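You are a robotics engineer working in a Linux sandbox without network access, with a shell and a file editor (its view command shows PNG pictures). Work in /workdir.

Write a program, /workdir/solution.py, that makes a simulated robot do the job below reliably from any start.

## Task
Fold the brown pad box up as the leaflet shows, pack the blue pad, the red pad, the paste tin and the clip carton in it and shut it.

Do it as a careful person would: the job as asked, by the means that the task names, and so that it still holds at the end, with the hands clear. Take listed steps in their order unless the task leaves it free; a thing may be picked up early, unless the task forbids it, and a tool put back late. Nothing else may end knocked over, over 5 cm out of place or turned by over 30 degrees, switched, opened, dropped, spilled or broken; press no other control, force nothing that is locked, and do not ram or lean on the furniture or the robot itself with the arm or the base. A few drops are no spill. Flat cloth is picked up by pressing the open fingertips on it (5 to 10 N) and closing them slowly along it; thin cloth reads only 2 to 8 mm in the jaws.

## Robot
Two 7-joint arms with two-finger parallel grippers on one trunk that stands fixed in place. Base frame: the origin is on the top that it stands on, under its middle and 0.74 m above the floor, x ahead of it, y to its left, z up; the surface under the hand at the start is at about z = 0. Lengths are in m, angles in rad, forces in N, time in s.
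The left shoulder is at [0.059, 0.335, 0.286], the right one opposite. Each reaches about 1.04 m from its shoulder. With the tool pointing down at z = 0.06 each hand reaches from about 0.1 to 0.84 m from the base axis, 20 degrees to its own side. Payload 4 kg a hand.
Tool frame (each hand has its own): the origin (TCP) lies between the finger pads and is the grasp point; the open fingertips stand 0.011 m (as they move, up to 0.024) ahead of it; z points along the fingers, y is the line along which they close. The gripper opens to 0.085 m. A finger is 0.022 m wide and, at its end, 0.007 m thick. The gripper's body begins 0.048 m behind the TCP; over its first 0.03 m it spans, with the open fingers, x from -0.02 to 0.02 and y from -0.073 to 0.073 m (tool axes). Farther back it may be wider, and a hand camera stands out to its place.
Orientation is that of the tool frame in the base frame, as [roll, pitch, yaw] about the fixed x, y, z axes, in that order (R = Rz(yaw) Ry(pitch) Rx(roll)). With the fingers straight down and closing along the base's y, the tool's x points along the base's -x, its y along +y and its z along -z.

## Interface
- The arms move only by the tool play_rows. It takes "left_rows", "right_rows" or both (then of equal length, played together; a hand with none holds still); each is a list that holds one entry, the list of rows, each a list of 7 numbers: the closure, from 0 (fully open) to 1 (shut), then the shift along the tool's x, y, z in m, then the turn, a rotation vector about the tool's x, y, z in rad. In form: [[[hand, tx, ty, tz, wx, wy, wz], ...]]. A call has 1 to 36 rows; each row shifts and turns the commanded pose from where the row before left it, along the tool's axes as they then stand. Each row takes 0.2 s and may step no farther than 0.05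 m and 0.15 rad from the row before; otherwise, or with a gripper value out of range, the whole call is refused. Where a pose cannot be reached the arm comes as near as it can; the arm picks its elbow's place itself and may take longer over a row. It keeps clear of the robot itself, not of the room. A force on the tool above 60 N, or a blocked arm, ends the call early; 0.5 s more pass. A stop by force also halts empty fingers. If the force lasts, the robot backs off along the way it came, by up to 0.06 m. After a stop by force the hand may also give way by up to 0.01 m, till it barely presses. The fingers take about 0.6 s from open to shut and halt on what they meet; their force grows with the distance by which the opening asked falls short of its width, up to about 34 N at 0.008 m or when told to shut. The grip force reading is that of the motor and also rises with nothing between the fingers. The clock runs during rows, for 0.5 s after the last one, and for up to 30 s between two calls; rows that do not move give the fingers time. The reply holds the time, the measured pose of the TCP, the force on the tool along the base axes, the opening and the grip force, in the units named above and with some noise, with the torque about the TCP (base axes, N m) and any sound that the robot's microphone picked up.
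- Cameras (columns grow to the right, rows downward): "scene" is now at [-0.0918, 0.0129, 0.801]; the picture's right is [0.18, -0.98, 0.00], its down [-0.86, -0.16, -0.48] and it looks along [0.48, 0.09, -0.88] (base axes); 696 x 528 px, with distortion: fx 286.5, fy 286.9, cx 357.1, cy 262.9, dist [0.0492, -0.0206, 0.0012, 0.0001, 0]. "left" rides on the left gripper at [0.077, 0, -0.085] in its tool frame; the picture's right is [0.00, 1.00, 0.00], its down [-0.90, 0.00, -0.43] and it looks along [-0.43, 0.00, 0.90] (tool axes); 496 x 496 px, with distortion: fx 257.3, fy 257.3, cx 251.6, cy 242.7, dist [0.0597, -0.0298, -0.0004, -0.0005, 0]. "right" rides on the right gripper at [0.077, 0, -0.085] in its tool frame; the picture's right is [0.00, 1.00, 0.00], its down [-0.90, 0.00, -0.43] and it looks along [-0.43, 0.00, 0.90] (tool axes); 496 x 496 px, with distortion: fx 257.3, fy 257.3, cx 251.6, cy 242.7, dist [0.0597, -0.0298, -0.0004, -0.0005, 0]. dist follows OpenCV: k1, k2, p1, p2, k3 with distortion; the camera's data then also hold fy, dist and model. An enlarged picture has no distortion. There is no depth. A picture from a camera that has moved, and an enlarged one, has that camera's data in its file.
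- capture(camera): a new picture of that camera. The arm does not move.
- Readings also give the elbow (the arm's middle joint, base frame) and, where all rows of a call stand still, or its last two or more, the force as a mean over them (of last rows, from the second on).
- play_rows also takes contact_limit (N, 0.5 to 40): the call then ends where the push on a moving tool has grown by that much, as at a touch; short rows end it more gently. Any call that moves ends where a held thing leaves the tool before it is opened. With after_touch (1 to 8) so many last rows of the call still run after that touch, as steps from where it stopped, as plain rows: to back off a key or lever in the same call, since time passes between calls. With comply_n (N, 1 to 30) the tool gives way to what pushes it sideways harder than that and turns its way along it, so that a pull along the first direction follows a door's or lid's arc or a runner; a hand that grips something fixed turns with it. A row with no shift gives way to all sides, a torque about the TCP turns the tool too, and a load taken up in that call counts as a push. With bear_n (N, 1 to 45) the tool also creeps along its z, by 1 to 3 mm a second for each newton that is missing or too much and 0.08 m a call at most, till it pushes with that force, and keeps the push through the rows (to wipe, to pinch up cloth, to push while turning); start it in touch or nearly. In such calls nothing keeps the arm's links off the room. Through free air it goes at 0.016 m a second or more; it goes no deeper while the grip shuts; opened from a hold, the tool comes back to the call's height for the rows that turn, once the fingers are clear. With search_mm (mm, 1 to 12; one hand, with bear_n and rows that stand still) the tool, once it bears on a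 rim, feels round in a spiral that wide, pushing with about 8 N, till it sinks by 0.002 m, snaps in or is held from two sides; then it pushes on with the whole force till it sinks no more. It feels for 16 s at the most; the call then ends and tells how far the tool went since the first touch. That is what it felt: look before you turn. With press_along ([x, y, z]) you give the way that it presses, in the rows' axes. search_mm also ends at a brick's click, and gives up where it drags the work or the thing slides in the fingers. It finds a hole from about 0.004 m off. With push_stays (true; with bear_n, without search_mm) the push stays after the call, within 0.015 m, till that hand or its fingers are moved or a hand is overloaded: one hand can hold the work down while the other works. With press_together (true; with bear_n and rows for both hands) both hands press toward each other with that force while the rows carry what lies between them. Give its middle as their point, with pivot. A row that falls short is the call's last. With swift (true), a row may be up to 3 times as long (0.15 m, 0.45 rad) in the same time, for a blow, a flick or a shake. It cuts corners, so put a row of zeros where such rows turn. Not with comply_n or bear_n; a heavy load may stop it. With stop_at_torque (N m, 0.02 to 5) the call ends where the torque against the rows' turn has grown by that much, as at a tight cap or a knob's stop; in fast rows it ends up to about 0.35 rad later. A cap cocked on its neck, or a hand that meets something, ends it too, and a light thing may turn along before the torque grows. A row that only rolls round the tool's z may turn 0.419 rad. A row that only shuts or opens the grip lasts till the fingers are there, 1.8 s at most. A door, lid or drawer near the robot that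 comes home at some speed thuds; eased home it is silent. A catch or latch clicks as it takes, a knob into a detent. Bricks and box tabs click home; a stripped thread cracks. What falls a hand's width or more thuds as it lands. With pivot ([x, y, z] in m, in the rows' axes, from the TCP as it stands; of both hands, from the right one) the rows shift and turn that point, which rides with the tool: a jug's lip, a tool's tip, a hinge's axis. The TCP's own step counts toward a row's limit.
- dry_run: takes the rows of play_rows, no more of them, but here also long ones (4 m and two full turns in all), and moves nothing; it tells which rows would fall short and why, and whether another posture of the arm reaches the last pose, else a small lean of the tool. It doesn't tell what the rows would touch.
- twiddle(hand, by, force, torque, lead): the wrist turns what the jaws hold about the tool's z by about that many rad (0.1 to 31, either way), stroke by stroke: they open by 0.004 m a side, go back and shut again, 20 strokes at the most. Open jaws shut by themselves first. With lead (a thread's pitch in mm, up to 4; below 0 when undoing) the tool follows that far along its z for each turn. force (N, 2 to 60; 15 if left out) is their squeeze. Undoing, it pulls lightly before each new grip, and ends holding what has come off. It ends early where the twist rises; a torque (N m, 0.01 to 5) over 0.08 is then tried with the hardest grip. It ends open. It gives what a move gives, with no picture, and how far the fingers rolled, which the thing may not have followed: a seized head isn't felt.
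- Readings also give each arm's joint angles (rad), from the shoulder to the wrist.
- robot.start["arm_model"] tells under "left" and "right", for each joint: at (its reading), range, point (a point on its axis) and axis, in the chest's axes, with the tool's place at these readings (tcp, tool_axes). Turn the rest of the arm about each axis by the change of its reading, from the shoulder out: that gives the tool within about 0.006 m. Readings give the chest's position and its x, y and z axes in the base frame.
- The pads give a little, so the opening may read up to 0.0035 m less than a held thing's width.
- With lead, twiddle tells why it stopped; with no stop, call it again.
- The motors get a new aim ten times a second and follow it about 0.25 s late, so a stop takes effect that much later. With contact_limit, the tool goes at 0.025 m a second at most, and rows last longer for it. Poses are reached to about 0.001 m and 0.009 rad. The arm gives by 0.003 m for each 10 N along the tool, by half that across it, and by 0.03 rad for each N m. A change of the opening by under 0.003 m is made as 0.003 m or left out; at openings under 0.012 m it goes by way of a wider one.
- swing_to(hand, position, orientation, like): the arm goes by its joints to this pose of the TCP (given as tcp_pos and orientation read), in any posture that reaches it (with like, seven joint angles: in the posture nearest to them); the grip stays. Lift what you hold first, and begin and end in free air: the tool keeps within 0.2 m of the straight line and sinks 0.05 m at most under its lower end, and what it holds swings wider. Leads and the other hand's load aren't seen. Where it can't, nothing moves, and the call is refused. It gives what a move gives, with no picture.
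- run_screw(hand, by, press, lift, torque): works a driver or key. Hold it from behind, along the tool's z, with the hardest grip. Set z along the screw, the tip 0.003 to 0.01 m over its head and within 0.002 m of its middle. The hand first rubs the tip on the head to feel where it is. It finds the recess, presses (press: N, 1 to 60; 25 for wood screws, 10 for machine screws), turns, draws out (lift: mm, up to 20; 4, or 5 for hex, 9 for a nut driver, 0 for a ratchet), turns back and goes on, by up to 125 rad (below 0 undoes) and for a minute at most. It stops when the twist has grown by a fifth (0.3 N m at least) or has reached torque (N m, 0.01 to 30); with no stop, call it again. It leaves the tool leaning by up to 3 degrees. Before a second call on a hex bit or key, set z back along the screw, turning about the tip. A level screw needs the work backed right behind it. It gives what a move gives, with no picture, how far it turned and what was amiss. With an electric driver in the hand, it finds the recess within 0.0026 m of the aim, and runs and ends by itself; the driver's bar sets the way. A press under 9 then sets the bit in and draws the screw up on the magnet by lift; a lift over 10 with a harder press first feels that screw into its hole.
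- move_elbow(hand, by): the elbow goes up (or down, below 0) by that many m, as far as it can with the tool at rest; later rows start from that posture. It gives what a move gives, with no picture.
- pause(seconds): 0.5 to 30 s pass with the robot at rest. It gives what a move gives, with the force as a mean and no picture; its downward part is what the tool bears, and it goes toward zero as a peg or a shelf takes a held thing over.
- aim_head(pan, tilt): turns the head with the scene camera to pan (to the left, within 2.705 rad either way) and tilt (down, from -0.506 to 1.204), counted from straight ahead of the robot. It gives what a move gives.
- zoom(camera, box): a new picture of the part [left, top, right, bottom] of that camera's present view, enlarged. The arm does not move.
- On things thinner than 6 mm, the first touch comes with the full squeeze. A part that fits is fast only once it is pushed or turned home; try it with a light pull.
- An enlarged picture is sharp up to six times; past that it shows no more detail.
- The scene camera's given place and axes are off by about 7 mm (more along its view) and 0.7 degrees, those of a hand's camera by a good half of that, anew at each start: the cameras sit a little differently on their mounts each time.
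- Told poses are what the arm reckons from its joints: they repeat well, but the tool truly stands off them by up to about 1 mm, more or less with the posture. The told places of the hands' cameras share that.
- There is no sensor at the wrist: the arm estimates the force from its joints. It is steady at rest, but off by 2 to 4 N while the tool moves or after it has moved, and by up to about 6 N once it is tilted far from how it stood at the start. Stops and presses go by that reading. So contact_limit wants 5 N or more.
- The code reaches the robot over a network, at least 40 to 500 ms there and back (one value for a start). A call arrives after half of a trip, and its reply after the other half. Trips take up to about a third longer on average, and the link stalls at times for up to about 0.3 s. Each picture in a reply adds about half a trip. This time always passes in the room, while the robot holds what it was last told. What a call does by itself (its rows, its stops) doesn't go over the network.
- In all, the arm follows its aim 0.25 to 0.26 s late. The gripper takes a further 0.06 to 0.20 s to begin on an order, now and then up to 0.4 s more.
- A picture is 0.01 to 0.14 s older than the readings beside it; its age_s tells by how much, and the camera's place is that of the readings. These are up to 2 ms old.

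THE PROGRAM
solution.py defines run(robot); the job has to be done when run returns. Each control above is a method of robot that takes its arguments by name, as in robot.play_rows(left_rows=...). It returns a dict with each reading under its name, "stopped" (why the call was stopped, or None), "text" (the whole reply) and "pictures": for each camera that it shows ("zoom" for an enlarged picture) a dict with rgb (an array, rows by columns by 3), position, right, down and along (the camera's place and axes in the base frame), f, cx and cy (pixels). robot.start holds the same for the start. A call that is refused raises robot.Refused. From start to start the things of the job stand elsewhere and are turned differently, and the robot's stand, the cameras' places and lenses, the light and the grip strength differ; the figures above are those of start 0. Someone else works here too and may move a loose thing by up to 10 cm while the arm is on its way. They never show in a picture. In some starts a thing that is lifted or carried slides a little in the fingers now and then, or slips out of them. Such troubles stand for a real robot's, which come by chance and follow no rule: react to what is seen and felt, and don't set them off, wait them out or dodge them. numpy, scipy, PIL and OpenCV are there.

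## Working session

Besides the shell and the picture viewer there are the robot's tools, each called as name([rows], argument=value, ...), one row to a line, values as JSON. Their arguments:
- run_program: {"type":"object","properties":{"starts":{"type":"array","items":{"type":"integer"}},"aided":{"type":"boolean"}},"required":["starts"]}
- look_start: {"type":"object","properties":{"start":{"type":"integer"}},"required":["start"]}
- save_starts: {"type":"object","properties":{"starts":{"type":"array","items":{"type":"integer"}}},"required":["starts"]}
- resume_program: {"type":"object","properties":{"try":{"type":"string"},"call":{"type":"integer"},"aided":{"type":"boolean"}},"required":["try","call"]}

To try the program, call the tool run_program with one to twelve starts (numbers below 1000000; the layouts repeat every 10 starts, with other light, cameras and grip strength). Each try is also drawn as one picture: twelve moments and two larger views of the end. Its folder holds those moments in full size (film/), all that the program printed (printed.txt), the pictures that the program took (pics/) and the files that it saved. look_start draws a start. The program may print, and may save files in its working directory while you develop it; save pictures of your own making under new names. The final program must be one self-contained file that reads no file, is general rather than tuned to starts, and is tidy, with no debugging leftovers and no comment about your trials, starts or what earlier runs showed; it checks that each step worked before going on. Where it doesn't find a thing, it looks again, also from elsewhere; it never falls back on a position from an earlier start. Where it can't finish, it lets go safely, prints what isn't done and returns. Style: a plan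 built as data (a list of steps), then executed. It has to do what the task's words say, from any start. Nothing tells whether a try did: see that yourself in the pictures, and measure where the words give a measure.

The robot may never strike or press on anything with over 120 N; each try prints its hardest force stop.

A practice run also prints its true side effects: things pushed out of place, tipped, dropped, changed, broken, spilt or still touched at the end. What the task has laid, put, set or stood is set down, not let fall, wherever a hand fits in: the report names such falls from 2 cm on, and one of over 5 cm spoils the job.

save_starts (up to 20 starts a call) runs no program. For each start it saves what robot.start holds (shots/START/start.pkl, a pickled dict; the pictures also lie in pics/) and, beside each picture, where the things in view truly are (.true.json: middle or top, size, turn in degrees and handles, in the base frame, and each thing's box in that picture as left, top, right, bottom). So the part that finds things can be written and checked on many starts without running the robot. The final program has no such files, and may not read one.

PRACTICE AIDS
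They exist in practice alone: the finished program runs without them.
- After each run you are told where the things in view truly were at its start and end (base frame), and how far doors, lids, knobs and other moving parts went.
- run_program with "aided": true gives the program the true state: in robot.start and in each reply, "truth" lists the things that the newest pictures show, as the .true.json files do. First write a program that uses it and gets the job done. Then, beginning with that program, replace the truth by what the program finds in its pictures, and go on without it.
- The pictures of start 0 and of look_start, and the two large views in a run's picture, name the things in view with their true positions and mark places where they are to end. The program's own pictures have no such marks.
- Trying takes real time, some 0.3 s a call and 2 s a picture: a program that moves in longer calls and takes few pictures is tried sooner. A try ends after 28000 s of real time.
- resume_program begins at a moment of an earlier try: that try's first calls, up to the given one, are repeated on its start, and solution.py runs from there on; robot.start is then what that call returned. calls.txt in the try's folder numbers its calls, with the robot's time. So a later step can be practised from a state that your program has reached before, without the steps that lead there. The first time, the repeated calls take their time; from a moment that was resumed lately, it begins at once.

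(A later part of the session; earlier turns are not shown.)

```bash
cd /workdir; cat src/e_job.py src/f_run.py
```

```text
# ---------------------------------------------------------------- the job

def side(name):
    return Crease(name + " side", (0, 0.04, -0.04), 145, 88, carried=(name + " front ear", name + " back ear"), press=25)


def wing(name):
    return Crease(name + " wing", (0, 0.012, -0.012), 160, 97, LID_SPOTS, press=10)


PLAN = [
    ("fold the left side up", side("left")),
    ("fold the right side up", side("right")),
    ("turn the left front ear in", Ear("left front ear", 150)),
    ("turn the right front ear in", Ear("right front ear", 150)),
    ("turn the left back ear in", Ear("left back ear", 165)),
    ("turn the right back ear in", Ear("right back ear", 165)),
    ("crease the top of the front wall", Crease("rim", (0, 0.03, -0.03), 140, 64, carried=("inner", "front"), edge=20)),
    ("raise the front wall", RaiseFront()),
    ("roll it over the ears till its tabs sit in the slots", Pinch()),
    ("fold the left wing of the lid up", wing("left")),
    ("fold the right wing of the lid up", wing("right")),
    ("fold the tuck of the lid up", Crease("tuck", (0, 0.04, -0.04, 0.075, -0.075), 105, 41, TUCK_SPOTS, edge=21)),
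    ("raise the back wall", RaiseBack()),
    ("pack the blue pad", Pack("blue pad", 0.045, False, (-0.028, -0.054))),
    ("pack the red pad", Pack("red pad", 0.045, False, (-0.028, 0.054))),
    ("pack the paste tin", Pack("paste tin", 0.044, True, (0.0235, 0.055))),
    ("pack the clip carton", Pack("clip carton", 0.07, True, (0.0235, -0.035))),
    ("shut the lid", Close()),
]


def around(point, radius):
    return point + radius * np.array([AHEAD, LEFT, -AHEAD, -LEFT])


class Job:
    """What is known of the box and the things, and how each kind of step is done and checked."""

    def __init__(self, robot):
        self.rig = Rig(robot)
        self.eyes = Eyes(self.rig)
        self.box, self.firm, self.views = ORIGIN, {}, []
        self.things, self.packed = {}, {}
        self.places, self.place = {}, None

    # ------------------------------------------------------------ looking

    def glance(self, guesses=({},), loose=(), cameras=CAMERAS, least=0.55):
        """Follow the box from where the arms stand, from each guess at its folds; the loose creases may stand anyhow.

        Gives the best fit and those that do about as well, or none if the pictures do not show the box clearly."""
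        boxes = [self.box.folded(guess) for guess in guesses]
        views = self.views = self.eyes.look(np.vstack([box.points() for box in boxes]), cameras)
        note(self, views, 'look', loose)  #D
        fits = [track(box, views, self.firm) for box in boxes]
        if loose:
            fits += [align(unfolded(fit, views, loose), views, self.firm) for fit in fits]
        scores = np.array([evidence(fit, views) for fit in fits])
        check(self, fits[scores.argmax()], views, loose, fits, scores)  #D
        fits = [fits[n] for n in np.argsort(-scores) if scores[n] > scores.max() - 15]
        if clearness(fits[0], views) < least:
            return []
        self.box = fits[0]
        return fits

    def face_box(self):
        self.eyes.face(self.box.at(-0.05, 0))

    def look(self, guesses=({},), loose=()):
        """Find the box: where it was, then with the arms out of the way, then anywhere on the bench."""
        for attempt in range(4):
            if attempt:
                self.stand_clear(room=0.06 * attempt)
            if attempt > 1:
                self.box = discover(self.box, self.eyes.panorama(0.4 * (attempt - 2)), self.firm)
                self.face_box()
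            fits = self.glance(guesses, loose)
            if fits:
                return fits
        raise Failed("the box is not to be seen")

    def sighting(self, name, views, middle, radius, least=0.55):
        """The thing where the pictures show it on the bench, within a radius of the middle and at its height; or None."""
        found = [(score, thing) for score, thing in recognise(name, views, middle, radius) if self.rig.bench.support(thing.at) > -0.1]
        check_thing(self, name, views, found, middle, radius)  #D
        return found[0][1] if found and found[0][0] > least else None

    def spot(self, name, views, middle, radius):
        """The same for a thing that may lie on the board or lower."""
        thing = self.sighting(name, views, np.append(middle[:2], 0.007), radius, CLOSE_UP)
        if thing is None:
            return None
        floor = 0.012 if self.rig.bench.board[Bench.cells(thing.at)[:2]] or not self.rig.bench.board.any() else 0.002
        return self.sighting(name, views + [self.eyes.closeup(around(thing.at, 0.07))], np.append(thing.at[:2], floor), 0.03)

    def seek(self, name):
        """Find a thing: near where it was, then with the arms out of the way, then anywhere on the bench."""
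        last = self.things[name].at
        for attempt in range(4):
            if attempt:
                self.stand_clear(last, 0.06 * attempt)
            if attempt > 1:
                thing = self.spot(name, self.eyes.panorama(0.4 * (attempt - 2)), np.zeros(3), 0.65)
                self.face_box()
            else:
                thing = self.spot(name, self.eyes.look(around(last, 0.13), CAMERAS), last, 0.15 + 0.05 * attempt)
            if thing:
                self.things[name] = thing
                return
        raise Failed(f"the {name} is not to be seen")

    def look_round(self):
        """Find the box, the things and the clear part of the bench; the arms go out of the way if one is not seen."""
        rig, eyes = self.rig, self.eyes
        for attempt, offset in enumerate((0, 0.4, -0.3)):
            if attempt:
                self.stand_clear(0.3 * AHEAD, 0.1 * attempt)
            views = eyes.panorama(offset)
            note(self, views, 'round', ())  #D
            box = eyes.learn(discover(ORIGIN, views, self.firm), views)
            views = [eyes.read(view.picture, "scene") for view in views]
            rig.bench = survey(views, rig.shape(), np.zeros(GROUND.shape[:2], bool))
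            self.things = {name: self.spot(name, views, np.zeros(3), 0.65) for name in LOOKS}
            self.box = box or ORIGIN
            if box and all(self.things.values()) and self.glance(cameras=("scene",)):
                rig.bench = survey(views, rig.shape(), board_under(self.things.values()))
                return
        raise Failed("the box or one of the things is not to be seen")

    def calibrate(self, hands):
        """Look at the flat blank from two opposite sides, which shows how the cameras sit on their mounts."""
        rig = self.rig
        menu = make_menu([Option(6 * norm(np.add(spot, (0.03, 0))), [Pose([*spot, 0.2] + 0.03 * level(a), tool_axes(-UP, level(a)), 0.0)], None, a)
                          for spot in grid((-0.1, -0.03, 0.04, 0.1), (-0.07, 0, 0.07)) for a in np.arange(12) * np.pi / 6])

        def cost(couple):
            a, b = couple
            return a.cost + b.cost + 2 * np.cos(a.option.place - b.option.place) + 0.1 * np.abs(a.joints - b.joints).max()

        for _ in range(3):
            self.face_box()
            views = []
            for hand in hands:
                found = ways(rig.arms, hand, placed(menu, self.box), rig.bench, rig.joints(hand))
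                for way in min(itertools.combinations(found[:150], 2), key=cost, default=()):
                    if rig.take_places([way], self.obstacles()):
                        views.append(self.eyes.view(hand))
            self.stand_clear()
            views += self.eyes.look(self.box.points(), ("scene",))
            note(self, views, 'calib', ())  #D
            box = self.eyes.learn(self.box, views)
            if box:
                self.box = box
                check(self, box, views)  #D
                return
            self.look()
        raise Failed("the cameras do not agree on where the box lies")

    def obstacles(self):
        return self.box.standing()

    # ------------------------------------------------------------ choosing

    def teams(self, stroke, menus, box, count=1, now=False, tried=()):
        """The cheapest ways to do a stroke, as (cost, worker, helper); now counts in the travel from the present postures."""
        rig, found = self.rig, []

        def ways_of(hand, menu, most):
            return ways(rig.arms, hand, placed(menu, box), rig.bench, rig.joints(hand) if now else None, most, tried)

        for hand, other in OTHER.items():
            workers = ways_of(hand, menus[0], 80 if now else 30)
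            if len(menus) == 1:
                found += [(way.cost, way) for way in workers]
            elif workers:
                found += pairs(workers, ways_of(other, menus[1], 300), stroke, count)
        return sorted(found, key=lambda team: team[0])[:count]

    def carries(self, pack, box, tried=()):
        """The ways to take a thing to the tray, the cheapest first."""
        rig, found = self.rig, []
        for hand in HANDS:
            found += ways(rig.arms, hand, pack.menu(rig.arms, hand, rig.bench, self.things, box), rig.bench, rig.joints(hand), tried=tried)
        return sorted(found, key=lambda way: way.cost)

    def roomy_places(self, swept):
        """The present place, then those where the blank lies on the bench and its flaps clear the robot, with a penalty for each."""
        bench, arms = self.rig.bench, self.rig.arms.values()
        places = np.array([self.box.place, *itertools.product(CELLS[24:-24:2], CELLS[16:-16:2], rad(np.arange(-180, 180, 15)))])
        body, flat = (np.vstack([ORIGIN.spread(name, PANELS[name].outline) for name in names]) for names in (("base", "lid"), PANELS))
        places = places[bench.support(scattered(body, places)).min(1) > 0.01]
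        margin = bench.margin(scattered(flat, places)).min(1)
        places, margin = places[margin > 0.012], margin[margin > 0.012]
        swept = np.unique(np.round(swept / 0.03), axis=0) * 0.03
        room = to_capsules(scattered(swept, places), 0, MAST + [arm.column for arm in arms])
        far = np.max([norm(places[:, :2] - arm.shoulder[:2], axis=1) for arm in arms], 0)
        penalty = 6 * np.maximum(1 - room / 0.14, 0) ** 2 + 3 * np.maximum(1 - margin / 0.06, 0) ** 2 + 10 * np.maximum(far - 0.65, 0)
        order = np.argsort(penalty + 2 * apart(places, self.box.place))
        order = order[room[order] > 0.03][:300]
        here = penalty[order][apart(places[order], self.box.place) == 0]
        return np.vstack([self.box.place, places[order]]), np.append(here.min(initial=np.inf), penalty[order])

    def awkwardness(self, step, box, menus):
        """How much more a step costs at a place than where there is plenty of room."""
        found = [team[0] for team in self.teams(step, menus, box)] if menus else [way.cost for way in self.carries(step, box)]
        return max(min(found, default=np.inf) - step.fair, 0)

    def choose_places(self, first, shunned=()):
        """Choose a place for the box at each step from this one on, so that all have room and it is seldom moved.

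        The cheapest sequence is found from hopeful guesses, which are replaced by true costs along it till none is left."""
        steps = [step for _, step in PLAN]
        steps = steps[steps.index(first):]
        states = [ORIGIN.folded(self.box.folds)]
        for step in steps:
            states.append(states[-1].folded(step.result))
        menus = [step.menus(state) for step, state in zip(steps, states)]
        places, penalty = self.roomy_places(np.vstack([step.swept(state) for step, state in zip(steps, states)]))
        distance = apart(places[:, None], places)
        moves = np.where(distance > 0, 1.2 + 5 * distance, 0)
        standing = np.tile(penalty / len(PLAN), (len(steps), 1))
        standing[0] += sum(6 * np.exp(-(apart(places, place) / 0.05) ** 2) for place in shunned)
        extra, known = np.zeros(standing.shape), np.zeros(standing.shape, bool)
        trouble, checked = np.ones(len(steps)), set()
        count = 0; t0 = time.time()  #D
        while True:
            total, sources = np.where(np.arange(len(places)), np.inf, 0), []
            for k in range(len(steps)):
                through = total[:, None] + moves * (1 if len(states[k].standing()) else 0.4)
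                sources.append(through.argmin(0))
                total = through.min(0) + extra[k] + standing[k]
            if not np.isfinite(total.min()):
                raise Failed("there is no room to work on the box")
            path = [total.argmin()]
            for source in sources[:0:-1]:
                path.insert(0, source[path[0]])
            doubts = [k for k, n in enumerate(path) if not known[k, n]]
            tows = [(k, a, b) for k, (a, b) in enumerate(zip([0] + path, path))
                    if a != b and (k, a, b) not in checked and len(states[k].standing())]
            if tows:
                k, a, b = tows[0]
                checked.add(tows[0])
                if self.course(states[k].moved(places[a]), places[b])[1] > 0.003:
                    moves += 3 * np.exp(-(distance[a, :, None] ** 2 + distance[b] ** 2) / 0.06 ** 2) * (distance > 0)
                    moves[a, b] += 30
                    print('   no tow', k, places[a], places[b])  #D
            elif doubts:
                k = max(doubts, key=trouble.__getitem__)
                n = path[k]
                cost = self.awkwardness(steps[k], states[k].moved(places[n]), menus[k])
                extra[k] = np.where(known[k], extra[k], np.maximum(extra[k], min(cost, 4) * np.exp(-(distance[n] / 0.05) ** 2)))
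                extra[k, n], known[k, n] = cost + cost ** 2 / 4, True
                trouble[k] += 0.3 * (min(cost, 8) - trouble[k])
                count += 1  #D
            else:
                print('places', total.min(), count, len(places), '%.0fs' % (time.time() - t0), extra[range(len(path)), path].round(1))  #D
                for k, n in enumerate(path): (k == 0 or n != path[k - 1]) and print('   from', k, places[n] * [1, 1, 57.3])  #D
                self.places.update(zip(steps, places[path]))
                self.place = self.places[first]
                return

    # ------------------------------------------------------------ doing

    def course(self, box, goal):
        """Places that lead the box to a goal, and by how much it comes too near to something on the way."""
        rig, here, shape = self.rig, box.place, box.moved(ORIGIN.place)
        rim = np.vstack([shape.spread(name, panel.outline) for name, panel in PANELS.items()])
        standing = np.unique(np.round(shape.standing() / 0.02), axis=0) * 0.02
        middles = np.array([[0.0, 0, 0], [-0.1, 0, 0]])
        posts = MAST[:-1] + [arm.column for arm in rig.arms.values()]

        def room(places):
            free = to_capsules(scattered(standing, places), 0.02, posts) if len(standing) else 1
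            return np.minimum(np.minimum(rig.bench.margin(scattered(rim, places)).min(-1) - 0.02, free),
                              rig.bench.support(scattered(middles, places)).min(-1) - 0.06)

        spin = wrap(goal[2] - here[2])
        goals = [np.append(goal[:2], here[2] + a) for a in (spin, spin - 2 * np.pi * np.sign(spin))[:1 + (abs(spin) > 2)]]
        path = np.linspace(here, goals[0], 25)
        least = min(room(path[[0, -1]]).min(), 0)
        if room(path).min() < least - 0.002:
            path = min((detour(here, (here + end) / 2, end, room, np.array([1, 1, 0.2]), 24) for end in goals),
                       key=lambda found: found[1])[0]
        return path, least - room(path).min() - 0.005

    def slide(self):
        """Bring the box to the place chosen for the work, in as few legs as the arms' reach allows.

        Once the lid is up, the sides cannot be pinched any more and the box stays where it is."""
        kind = Tow if len(self.box.standing()) else Slide
        for _ in range(8):
            if apart(self.box.place, self.place) < kind.tolerance or self.box.folds["back"] > 60:
                return
            course, found = self.course(self.box, self.place)[0], []
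            for share in (24, 18, 12, 6):
                stroke = kind(self.box, course[:share + 1:3])
                found += [(cost + (24 - share) / 3, course[share], stroke, team)
                          for cost, *team in self.teams(stroke, stroke.menus(self.box), self.box, 2, True)]
                if any(entry[0] < (30 - share) / 3 for entry in found):
                    break
            for c_, goal, stroke, team in sorted(found, key=lambda entry: entry[0])[:5]:
                print('slide', self.box.place, '->', goal, [(w.hand, w.option.place) for w in team], '%.1f' % c_)  #D
                hands = self.take_up(stroke, team)
                if hands:
                    if apart(self.box.place, course[0]) < 0.012:
                        if self.attempt(stroke, *hands):
                            self.box = self.box.moved(goal)
                        self.look()
                    break
            else:
                return

    def take_up(self, stroke, team):
        """Bring the hands over the box and look at it from there; gives the hands, if the arms can go on."""
        hands = [Hand(self, way) for way in team]
        if self.rig.take_places(team[::-1], self.obstacles()) and self.rig.reaches(stroke.rehearsal(*hands)):
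            if self.glance():
                return hands
            self.look()
        return None

    def attempt(self, step, hand, *others):
        """Go through a step and lift the hands; tells whether nothing got in its way."""
        try:
            step.perform(hand, *others)
            return True
        except (Stuck, self.rig.robot.Refused) as trouble:
            print(f"  {trouble}")
            step.let_go(hand)
            return False
        finally:
            self.rig.rise(hand.name, OTHER[hand.name])

    def stand_clear(self, point=None, room=0.02):
        """Take both arms away from the box, or from a point, and out of the head's sight of it."""
        points = self.box.points()[::12] if point is None else around(point * [1, 1, 0], 0.06)
        sight = np.linspace(points, MAST[-1][0], 8)[:-2].reshape(-1, 3)
        for hand in HANDS * 2:
            self.rig.stand_aside(hand, sight, self.obstacles(), room)

    def approach(self, stroke, tried):
        """Bring both hands over the box for a stroke; ways like those tried before are shunned."""
        shunned = []
        for attempt in range(12):
            if attempt in (4, 8):
                shunned += [self.box.place, self.place]
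                self.choose_places(stroke, shunned)
            if apart(self.box.place, self.place) > (0.02 if attempt else 0.03):
                self.slide()
            planned = self.box.place
            found = self.teams(stroke, stroke.menus(self.box), self.box, 3, True, tried)
            print('  costs', ['%.1f' % f[0] for f in found])  #D
            if not found or found[0][0] > stroke.fair + 2.5 and not attempt:
                continue
            _, *team = found[0]
            print('  ', *['%s z%s x%s %s c%.1f' % (w.hand, w.option.axes[:, 2].round(2), w.option.axes[:, 0].round(1), w.option.place, w.cost) for w in team])  #D
            hands = self.take_up(stroke, team)
            if apart(self.box.place, planned) > 0.015:
                continue
            tried += team
            if hands:
                return hands
        raise Failed("the arms find no way to the box")

    def fold(self, stroke):
        """Do a stroke, and again till the box shows its result."""
        tried = []
        for _ in range(5):
            hands = self.approach(stroke, tried)
            guesses = [{**self.box.folds, **outcome} for outcome in stroke.outcomes()]
            self.attempt(stroke, *hands)
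            fits = self.glance(guesses, stroke.moving)
            if len({stroke.done(fit.folds) for fit in fits}) != 1:
                self.stand_clear()
                fits = self.look(guesses, stroke.moving)
            show(self.rig, hands[0].name, 'REST')  #D
            for fit in fits:
                if stroke.done(fit.folds):
                    self.box = fit.folded(stroke.locks)
                    self.firm.update(stroke.locks)
                    return
            print('   AGAIN')  #D
        raise Failed("the card does not stay as it should")

    def fetch(self, pack, tried):
        """Bring a hand over a thing and look at it from there; gives the hand, if nothing has been moved meanwhile."""
        rig, place, planned = self.rig, self.box.place, self.things[pack.name]
        pack.choose_spot(self.packed)
        for way in self.carries(pack, self.box, tried)[:6]:
            print('  ', way.hand, '%.1f' % way.cost, pack.spot)  #D
            tried.append(way)
            if rig.take_places([way], self.obstacles()) and rig.reaches({way.hand: way.option.keys[1:]}):
                self.glance(cameras=("scene", way.hand))
                thing = self.sighting(pack.name, self.views[-1:], planned.at, 0.02, CLOSE_UP)
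                if not thing or apart(self.box.place, place) > 0.015 or np.cos(2 * (thing.heading - planned.heading)) < 0.8 and not pack.round:
                    return None
                self.things[pack.name] = thing
                return Hand(self, way)
        if not pack.done(in_box(self.box, planned), {}):
            self.place = self.box.place + np.append(0.05 * unit(self.box.at(0, 0) - planned.at)[:2], 0)
        return None

    def pack(self, pack):
        """Take a thing to the tray, and again till it is seen to lie there; the box makes way if no hand can get at it.

        What has slipped into the tray is taken again and set down, if the fingers fit round it."""
        tried, doubts = [], 0
        for _ in range(12):
            self.things.update({name: on_bench(self.box, thing) for name, thing in self.packed.items()})
            self.packed.pop(pack.name, None)
            self.seek(pack.name)
            thing = in_box(self.box, self.things[pack.name])
            if pack.done(thing, self.packed):
                if not doubts:
                    print('   packed', thing.at, '%.0f' % np.rad2deg(thing.heading))  #D
                    self.packed[pack.name] = thing
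                    return
                doubts -= 1
            if apart(self.box.place, self.place) > 0.03:
                self.slide()
            hand = self.fetch(pack, tried)
            if hand:
                doubts = 0 if self.attempt(pack, hand, self.things[pack.name]) else 1
            self.look()
        raise Failed(f"the {pack.name} does not come to lie in the tray")

    def prepare(self):
        """Find everything, and bring the blank to where there is room to fold it."""
        self.look_round()
        self.calibrate(("left",))
        self.choose_places(PLAN[0][1])
        self.slide()
        self.calibrate(HANDS)

    def do(self, step):
        """Do a step of the plan; the things are looked at once more before the lid hides them."""
        self.place = self.places[step]
        if isinstance(step, Close):
            for pack in [other for other in self.places if isinstance(other, Pack)]:
                self.pack(pack)
        (self.fold if isinstance(step, Stroke) else self.pack)(step)

    def leave(self):
        """Let go of everything and take the hands away."""
        self.rig.rise(*HANDS)
        if self.rig.bench:
            self.stand_clear()


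def run(robot):
    job = Job(robot)
    remaining = list(PLAN)
    try:
        job.prepare()
        while remaining:
            job.do(remaining[0][1])
            print("Done:", remaining.pop(0)[0])
    except (Failed, robot.Refused) as trouble:
        print(f"Stopped, for {trouble}.")
        print("Not done:", "; ".join(name for name, _ in remaining))
    job.leave()
```

```bash
cd /workdir; cat src/b_arm.py
```

```text
# ---------------------------------------------------------------- the robot's shape

FINGER_HALF_WIDTH, FINGER_THICKNESS, SHUT_REACH = 0.011, 0.0065, 0.024
FULL_OPENING = 0.085
Pose = namedtuple("Pose", "at axes opening")

# Capsules (end, end, radius) round the camera mast with its foot, bracket and head.
MAST = [((0, 0, 0.1), (-0.16, 0, 0.72), 0.04), ((0, 0, 0), (0, 0, 0.045), 0.048),
        ((-0.09, 0, 0.085), (0.058, 0, 0.085), 0.022), ((-0.16, 0, 0.8), (-0.16, 0, 0.84), 0.095)]
MAST = [(np.array(a, float), np.array(b, float), r) for a, b, r in MAST]


def closure(opening):
    return float(np.interp(opening, [0, 0.0211, 0.0419, 0.0643, 0.085], [1, 0.75, 0.5, 0.25, 0]))


def reach(opening):
    """How far the fingertips stand ahead of the TCP."""
    return np.sqrt(0.0572 ** 2 - (opening / 2 - 0.0063) ** 2) - 0.033


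def hand_spheres(opening):
    """Centres (tool frame) and radii; the first FINGERTIPS of them may touch the work."""
    w, tip = opening / 2, reach(opening)
    rows = [(0, s * (w + y), tip - z, r) for y, z, r in ((0.002, 0.01, 0.01), (0.005, 0.028, 0.012)) for s in (1, -1)]
    rows += [(0, s * (w * 0.95 + 0.017), tip - 0.052, 0.017) for s in (1, -1)]
    rows += [(0, s * (w * 0.25 + 0.04), -0.062, 0.022) for s in (1, -1)]
    rows += [(0, 0, -0.07, 0.025), (0, 0, -0.11, 0.04), (0.077, 0, -0.095, 0.025)]
    rows += [(0.055, s * 0.022, -0.165, 0.028) for s in (1, -1)]
    rows += [(0, 0, z, 0.045) for z in (-0.16, -0.21, -0.26, -0.31)]
    rows = np.array(rows)
    return rows[:, :3], rows[:, 3]


FINGERTIPS = 4
LINK_RADII = np.array([0.052] * 7 + [0.047] * 4)


class Arm:
    """Kinematics of one arm, for many postures at once."""

    def __init__(self, model, chest):
        self.readings = np.array(model["at"])
        self.axes = unit(model["axis"])
        self.points = np.array(model["point"]) + chest
        self.tcp = np.array(model["tcp"]) + chest
        self.tool = Rotation.from_matrix(np.array(model["tool_axes"]).T).as_matrix()
        self.low, self.high = np.array(model["range"]).T
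        tcp, self.upright_tool, points, axes = self.forward(np.zeros(7))
        self.signs = np.sign(axes[:, 1] + axes[:, 2])
        self.shoulder = np.array([points[0, 0], points[0, 1], points[1, 2]])
        self.upper, self.fore, self.hand = np.diff([points[1, 2], points[3, 2], points[5, 2], tcp[2]])
        self.column = (self.shoulder * [1, 1, 0], self.shoulder, 0.07)

    def forward(self, joints):
        rotation, shift = np.eye(3), np.zeros(joints.shape[:-1] + (3,))
        points, axes = [], []
        for j in range(7):
            points.append(rotation @ self.points[j] + shift)
            axes.append(rotation @ self.axes[j] + 0 * shift)
            rotation = rotation @ about(self.axes[j], joints[..., j] - self.readings[j])
            shift = points[-1] - rotation @ self.points[j]
        return rotation @ self.tcp + shift, rotation @ self.tool, np.stack(points, -2), np.stack(axes, -2)

    def elbow(self, wrist, swivel):
        """The elbow's place, swung out of the upright plane, and the room left in its bend."""
        span = norm(wrist - self.shoulder, axis=-1, keepdims=True)
        along = (wrist - self.shoulder) / span
        across = unit(np.cross(along, UP))
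        cosine = (span ** 2 - self.upper ** 2 - self.fore ** 2) / (2 * self.upper * self.fore)
        bend = np.arccos(np.clip(cosine[..., 0], -1, 1))
        ahead = (span ** 2 + self.upper ** 2 - self.fore ** 2) / (2 * span)
        aside = np.sqrt(np.maximum(self.upper ** 2 - ahead ** 2, 1e-6))
        out = np.cross(across, along) * np.cos(swivel) + across * np.sin(swivel)
        return self.shoulder + along * ahead + out * aside, np.minimum(bend - 0.4, self.high[3] - bend)

    def inverse(self, elbow, wrist, axes):
        """Joint angles for both ways of bending the wrist, stacked on a new first axis."""
        upper, fore = unit(elbow - self.shoulder), unit(wrist - elbow)
        hinge = unit(np.cross(upper, fore))
        q1 = np.arctan2(upper[..., 1], upper[..., 0])
        q2 = np.arccos(np.clip(upper[..., 2], -1, 1))
        side = np.stack([-np.sin(q1), np.cos(q1), 0 * q1], -1)
        q3 = np.arctan2((np.cross(side, hinge) * upper).sum(-1), (side * hinge).sum(-1))
        q4 = np.arccos(np.clip((upper * fore).sum(-1), -1, 1))
        rest = np.stack([np.cross(hinge, fore), hinge, fore], -2) @ axes @ self.upright_tool.T
        q5 = np.arctan2(rest[..., 1, 2], rest[..., 0, 2])
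        q6 = np.arccos(np.clip(rest[..., 2, 2], -1, 1))
        q7 = np.arctan2(rest[..., 2, 1], -rest[..., 2, 0])
        both = [np.stack([q1, q2, q3, q4, q5 + flip, q6 * np.cos(flip), q7 + flip], -1) for flip in (0, np.pi)]
        return wrap(np.array(both) * self.signs)

    def links(self, elbow, wrist):
        """Sphere centres along the upper arm and the forearm."""
        upper = [self.shoulder + (elbow - self.shoulder) * f for f in np.linspace(0.2, 1, 7)]
        fore = [elbow + (wrist - elbow) * f for f in (0.2, 0.4, 0.6, 0.8)]
        return np.stack(upper + fore, -2)

    def fence(self, centres):
        """How far spheres keep from the plane behind the mast, which an arm does not reach through."""
        x, y, z = np.moveaxis(centres, -1, 0)
        return np.hypot(y - 0.15 * self.shoulder[1], np.maximum(x + 0.26 * z, 0)).min(-1) - 0.03

    def spheres(self, joints, opening):
        tcp, axes, points, _ = self.forward(joints)
        offsets, radii = hand_spheres(opening)
        hand = tcp[..., None, :] + offsets @ np.swapaxes(axes, -1, -2)
        links = self.links(points[..., 3, :], points[..., 5, :])
        return np.concatenate([hand, links], -2), np.concatenate([radii, LINK_RADII])


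# ---------------------------------------------------------------- the bench

CELL = 0.0125
CELLS = np.arange(-64, 64) * CELL
GROUND = np.stack(np.meshgrid(CELLS, CELLS, [0.0], indexing="ij"), -1)[:, :, 0]


def depth_in(mask):
    """How far each cell lies inside a mask; below zero outside it."""
    return (ndimage.distance_transform_edt(mask) - ndimage.distance_transform_edt(~mask)) * CELL


class Bench:
    """Where the bench is clear, and how far a point in space is from whatever stands on or round it."""

    def __init__(self, wood, things, board):
        self.wood, self.things, self.board = wood, things, board
        self.footing, self.leeway, self.berth = depth_in(wood), -depth_in(things | board), -depth_in(things)
        heights = np.where(things, np.minimum(3 * depth_in(things), 0.25), 0.001 * ~wood)
        heights[board] = 0.03
        # Behind the robot the arms stay over the bench, for a wall may stand where it ends.
        sides = ConvexHull(GROUND[wood][:, :2]).equations
        rear = sides[sides[:, 0] < -0.3]
        heights[(GROUND[..., :2] @ rear[:, :2].T + rear[:, 2]).max(-1, initial=0) > 0] = 1.0
        self.field = ndimage.distance_transform_edt(heights[..., None] <= np.arange(30) * CELL) * CELL - CELL / 2

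    @staticmethod
    def cells(points):
        index = np.rint((points - [CELLS[0], CELLS[0], 0]) / CELL).astype(int)
        return tuple(np.moveaxis(np.clip(index, 0, [len(CELLS) - 1, len(CELLS) - 1, 29]), -1, 0))

    def support(self, points):
        """How far each point lies inside the bench's edge."""
        return self.footing[self.cells(points)[:2]]

    def margin(self, points):
        """How far each point lies from the things on the bench."""
        return self.leeway[self.cells(points)[:2]]

    def apart(self, points):
        """The same, but for the board."""
        return self.berth[self.cells(points)[:2]]

    def room(self, centres, radii):
        return (self.field[self.cells(centres)] - radii).min(-1)


# ---------------------------------------------------------------- choosing how to do a stroke

SWIVELS = rad(np.array([0, -20, 20, -40, 40, -60, 60, -80, 80]))
HOVER = 0.1
ENOUGH = 0.025
Option = namedtuple("Option", "penalty keys axes place")
Menu = namedtuple("Menu", "options at axes centres clear first", defaults=[0])
Way = namedtuple("Way", "hand option cost joints start centres")
HAND_RADII = hand_spheres(0)[1]
BODY_RADII = np.concatenate([HAND_RADII, LINK_RADII])


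def hovering(pose, height=HOVER):
    """The pose raised so that the fingertips are at least that high."""
    tip = pose.at[2] + pose.axes[2, 2] * reach(pose.opening) - abs(pose.axes[2, 1]) * pose.opening / 2
    return pose._replace(at=pose.at + UP * max(height - tip, 0.0))


def tightness(clearance):
    return np.where(clearance < 0, np.inf, 3 * np.maximum(1 - clearance / ENOUGH, 0) ** 2)


def to_capsules(centres, radii, capsules):
    return np.min([(to_segment(centres, a, b) - radii).min(-1) - r for a, b, r in capsules], 0)


def make_menu(options, obstacles=()):
    """The options in which the hand clears the bench and, at each key pose, (points, how many spheres may touch)."""
    at = np.array([[key.at for key in option.keys] for option in options])
    axes = np.array([[key.axes for key in option.keys] for option in options])
    shapes = np.array([hand_spheres(key.opening)[0] for key in options[0].keys])
    centres = at[:, :, None] + shapes @ np.swapaxes(axes, -1, -2)
    clear = (centres[..., 2] - HAND_RADII)[..., FINGERTIPS:].min((1, 2))
    for k, (points, first) in enumerate(obstacles):
        clear = np.minimum(clear, 2 * gap(centres[:, k, first:], HAND_RADII[first:], points, 0.002))
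    kept = np.flatnonzero(clear > 0)
    return Menu([options[i] for i in kept], at[kept], axes[kept], centres[kept], clear[kept])


def placed(menu, box):
    """A menu that was made in the box's own frame, for the place where the box lies."""
    rotation, shift = box.frame()
    return menu._replace(at=menu.at @ rotation.T + shift, axes=rotation @ menu.axes,
                         centres=menu.centres @ rotation.T + shift)


def ways(arms, hand, menu, bench, now=None, most=None, tried=()):
    """The options that this hand can carry out, each in its two best postures, the cheapest first."""
    if not menu:
        return []
    arm = arms[hand]
    fixed = MAST + [arms[OTHER[hand]].column]
    wrist = menu.at - menu.axes[..., 2] * arm.hand
    clear = np.minimum(menu.clear, to_capsules(menu.centres, HAND_RADII, fixed + [arm.column]).min(1))
    clear = np.min([clear, arm.fence(menu.centres).min(1),
                    bench.room(menu.centres[..., menu.first:, :], HAND_RADII[menu.first:]).min(1)], 0)
    alive = np.flatnonzero((clear > 0) & (arm.elbow(wrist, 0.0)[1].min(1) > 0.04))
    if not len(alive):
        return []
    wrist, axes = wrist[alive, None], menu.axes[alive, None]
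    elbow, _ = arm.elbow(wrist, SWIVELS[:, None, None])
    links = arm.links(elbow, wrist)
    room = np.min([to_capsules(links, LINK_RADII, fixed), bench.room(links, LINK_RADII), arm.fence(links),
                   links[..., 2].min(-1) - 0.12], (0, -1))
    joints = arm.inverse(elbow, wrist, axes)
    joints[..., 1:, :] = joints[..., :1, :] + np.cumsum(wrap(np.diff(joints, axis=-2)), -2)
    margin = np.minimum(joints - arm.low, arm.high - joints).min((-1, -2))
    cost = (np.array([menu.options[i].penalty for i in alive])[:, None] + 0.3 * np.abs(SWIVELS)
            + tightness(np.minimum(clear[alive, None], room))
            + np.where(margin < 0.04, np.inf, 1.5 * np.maximum(1 - margin / 0.3, 0) ** 2)
            + np.abs(np.diff(joints, axis=-2)).max((-1, -2), initial=0.8) - 0.8)
    if now is not None:
        cost = cost + 0.12 * np.abs(joints[..., 0, :] - now).max(-1)
    for way in tried:
        cost = cost + (way.hand == hand) * np.exp(-norm(joints[..., 0, :] - way.joints, axis=-1) ** 2 / 0.5)
    bend, cost = cost.argmin(0), cost.min(0)
    cost[cost > np.sort(cost, 1)[:, 1:2]] = np.inf
    order = np.argsort(cost, None)[:np.isfinite(cost).sum()]
    if most and len(order) > most:
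        order = np.append(order[:(most + 1) // 2], order[np.linspace((most + 1) // 2, len(order) - 1, most // 2, dtype=int)])
    return [Way(hand, menu.options[alive[n]], cost[n, s], joints[bend[n, s], n, s, 0],
                Pose(menu.at[alive[n], 0], menu.axes[alive[n], 0], menu.options[alive[n]].keys[0].opening),
                np.concatenate([menu.centres[alive[n]], links[n, s]], -2))
            for n, s in zip(*np.unravel_index(order, cost.shape))]


def pairs(workers, helpers, stroke, count=1):
    """The cheapest (cost, worker, helper) in which the two arms keep clear of each other."""
    found = []
    if not helpers:
        return found
    bodies = np.array([helper.centres for helper in helpers])
    costs = np.array([helper.cost for helper in helpers])
    spots = np.array([helper.option.place for helper in helpers])
    for worker in workers:
        total = costs + stroke.twist(worker.option.place, spots)
        limit = found[-1][0] - worker.cost if len(found) == count else np.inf
        for mine, theirs in stroke.meetings:
            near = np.flatnonzero(total < limit)
            swept = worker.centres[mine].reshape(-1, 3)
            room = gap(bodies[near, theirs], BODY_RADII, swept, np.resize(BODY_RADII, len(swept)))
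            total[near] += tightness(room - 0.016)
        if total.min() < limit:
            found.append((worker.cost + total.min(), worker, helpers[total.argmin()]))
            found = sorted(found, key=lambda pair: pair[0])[:count]
    return found
```

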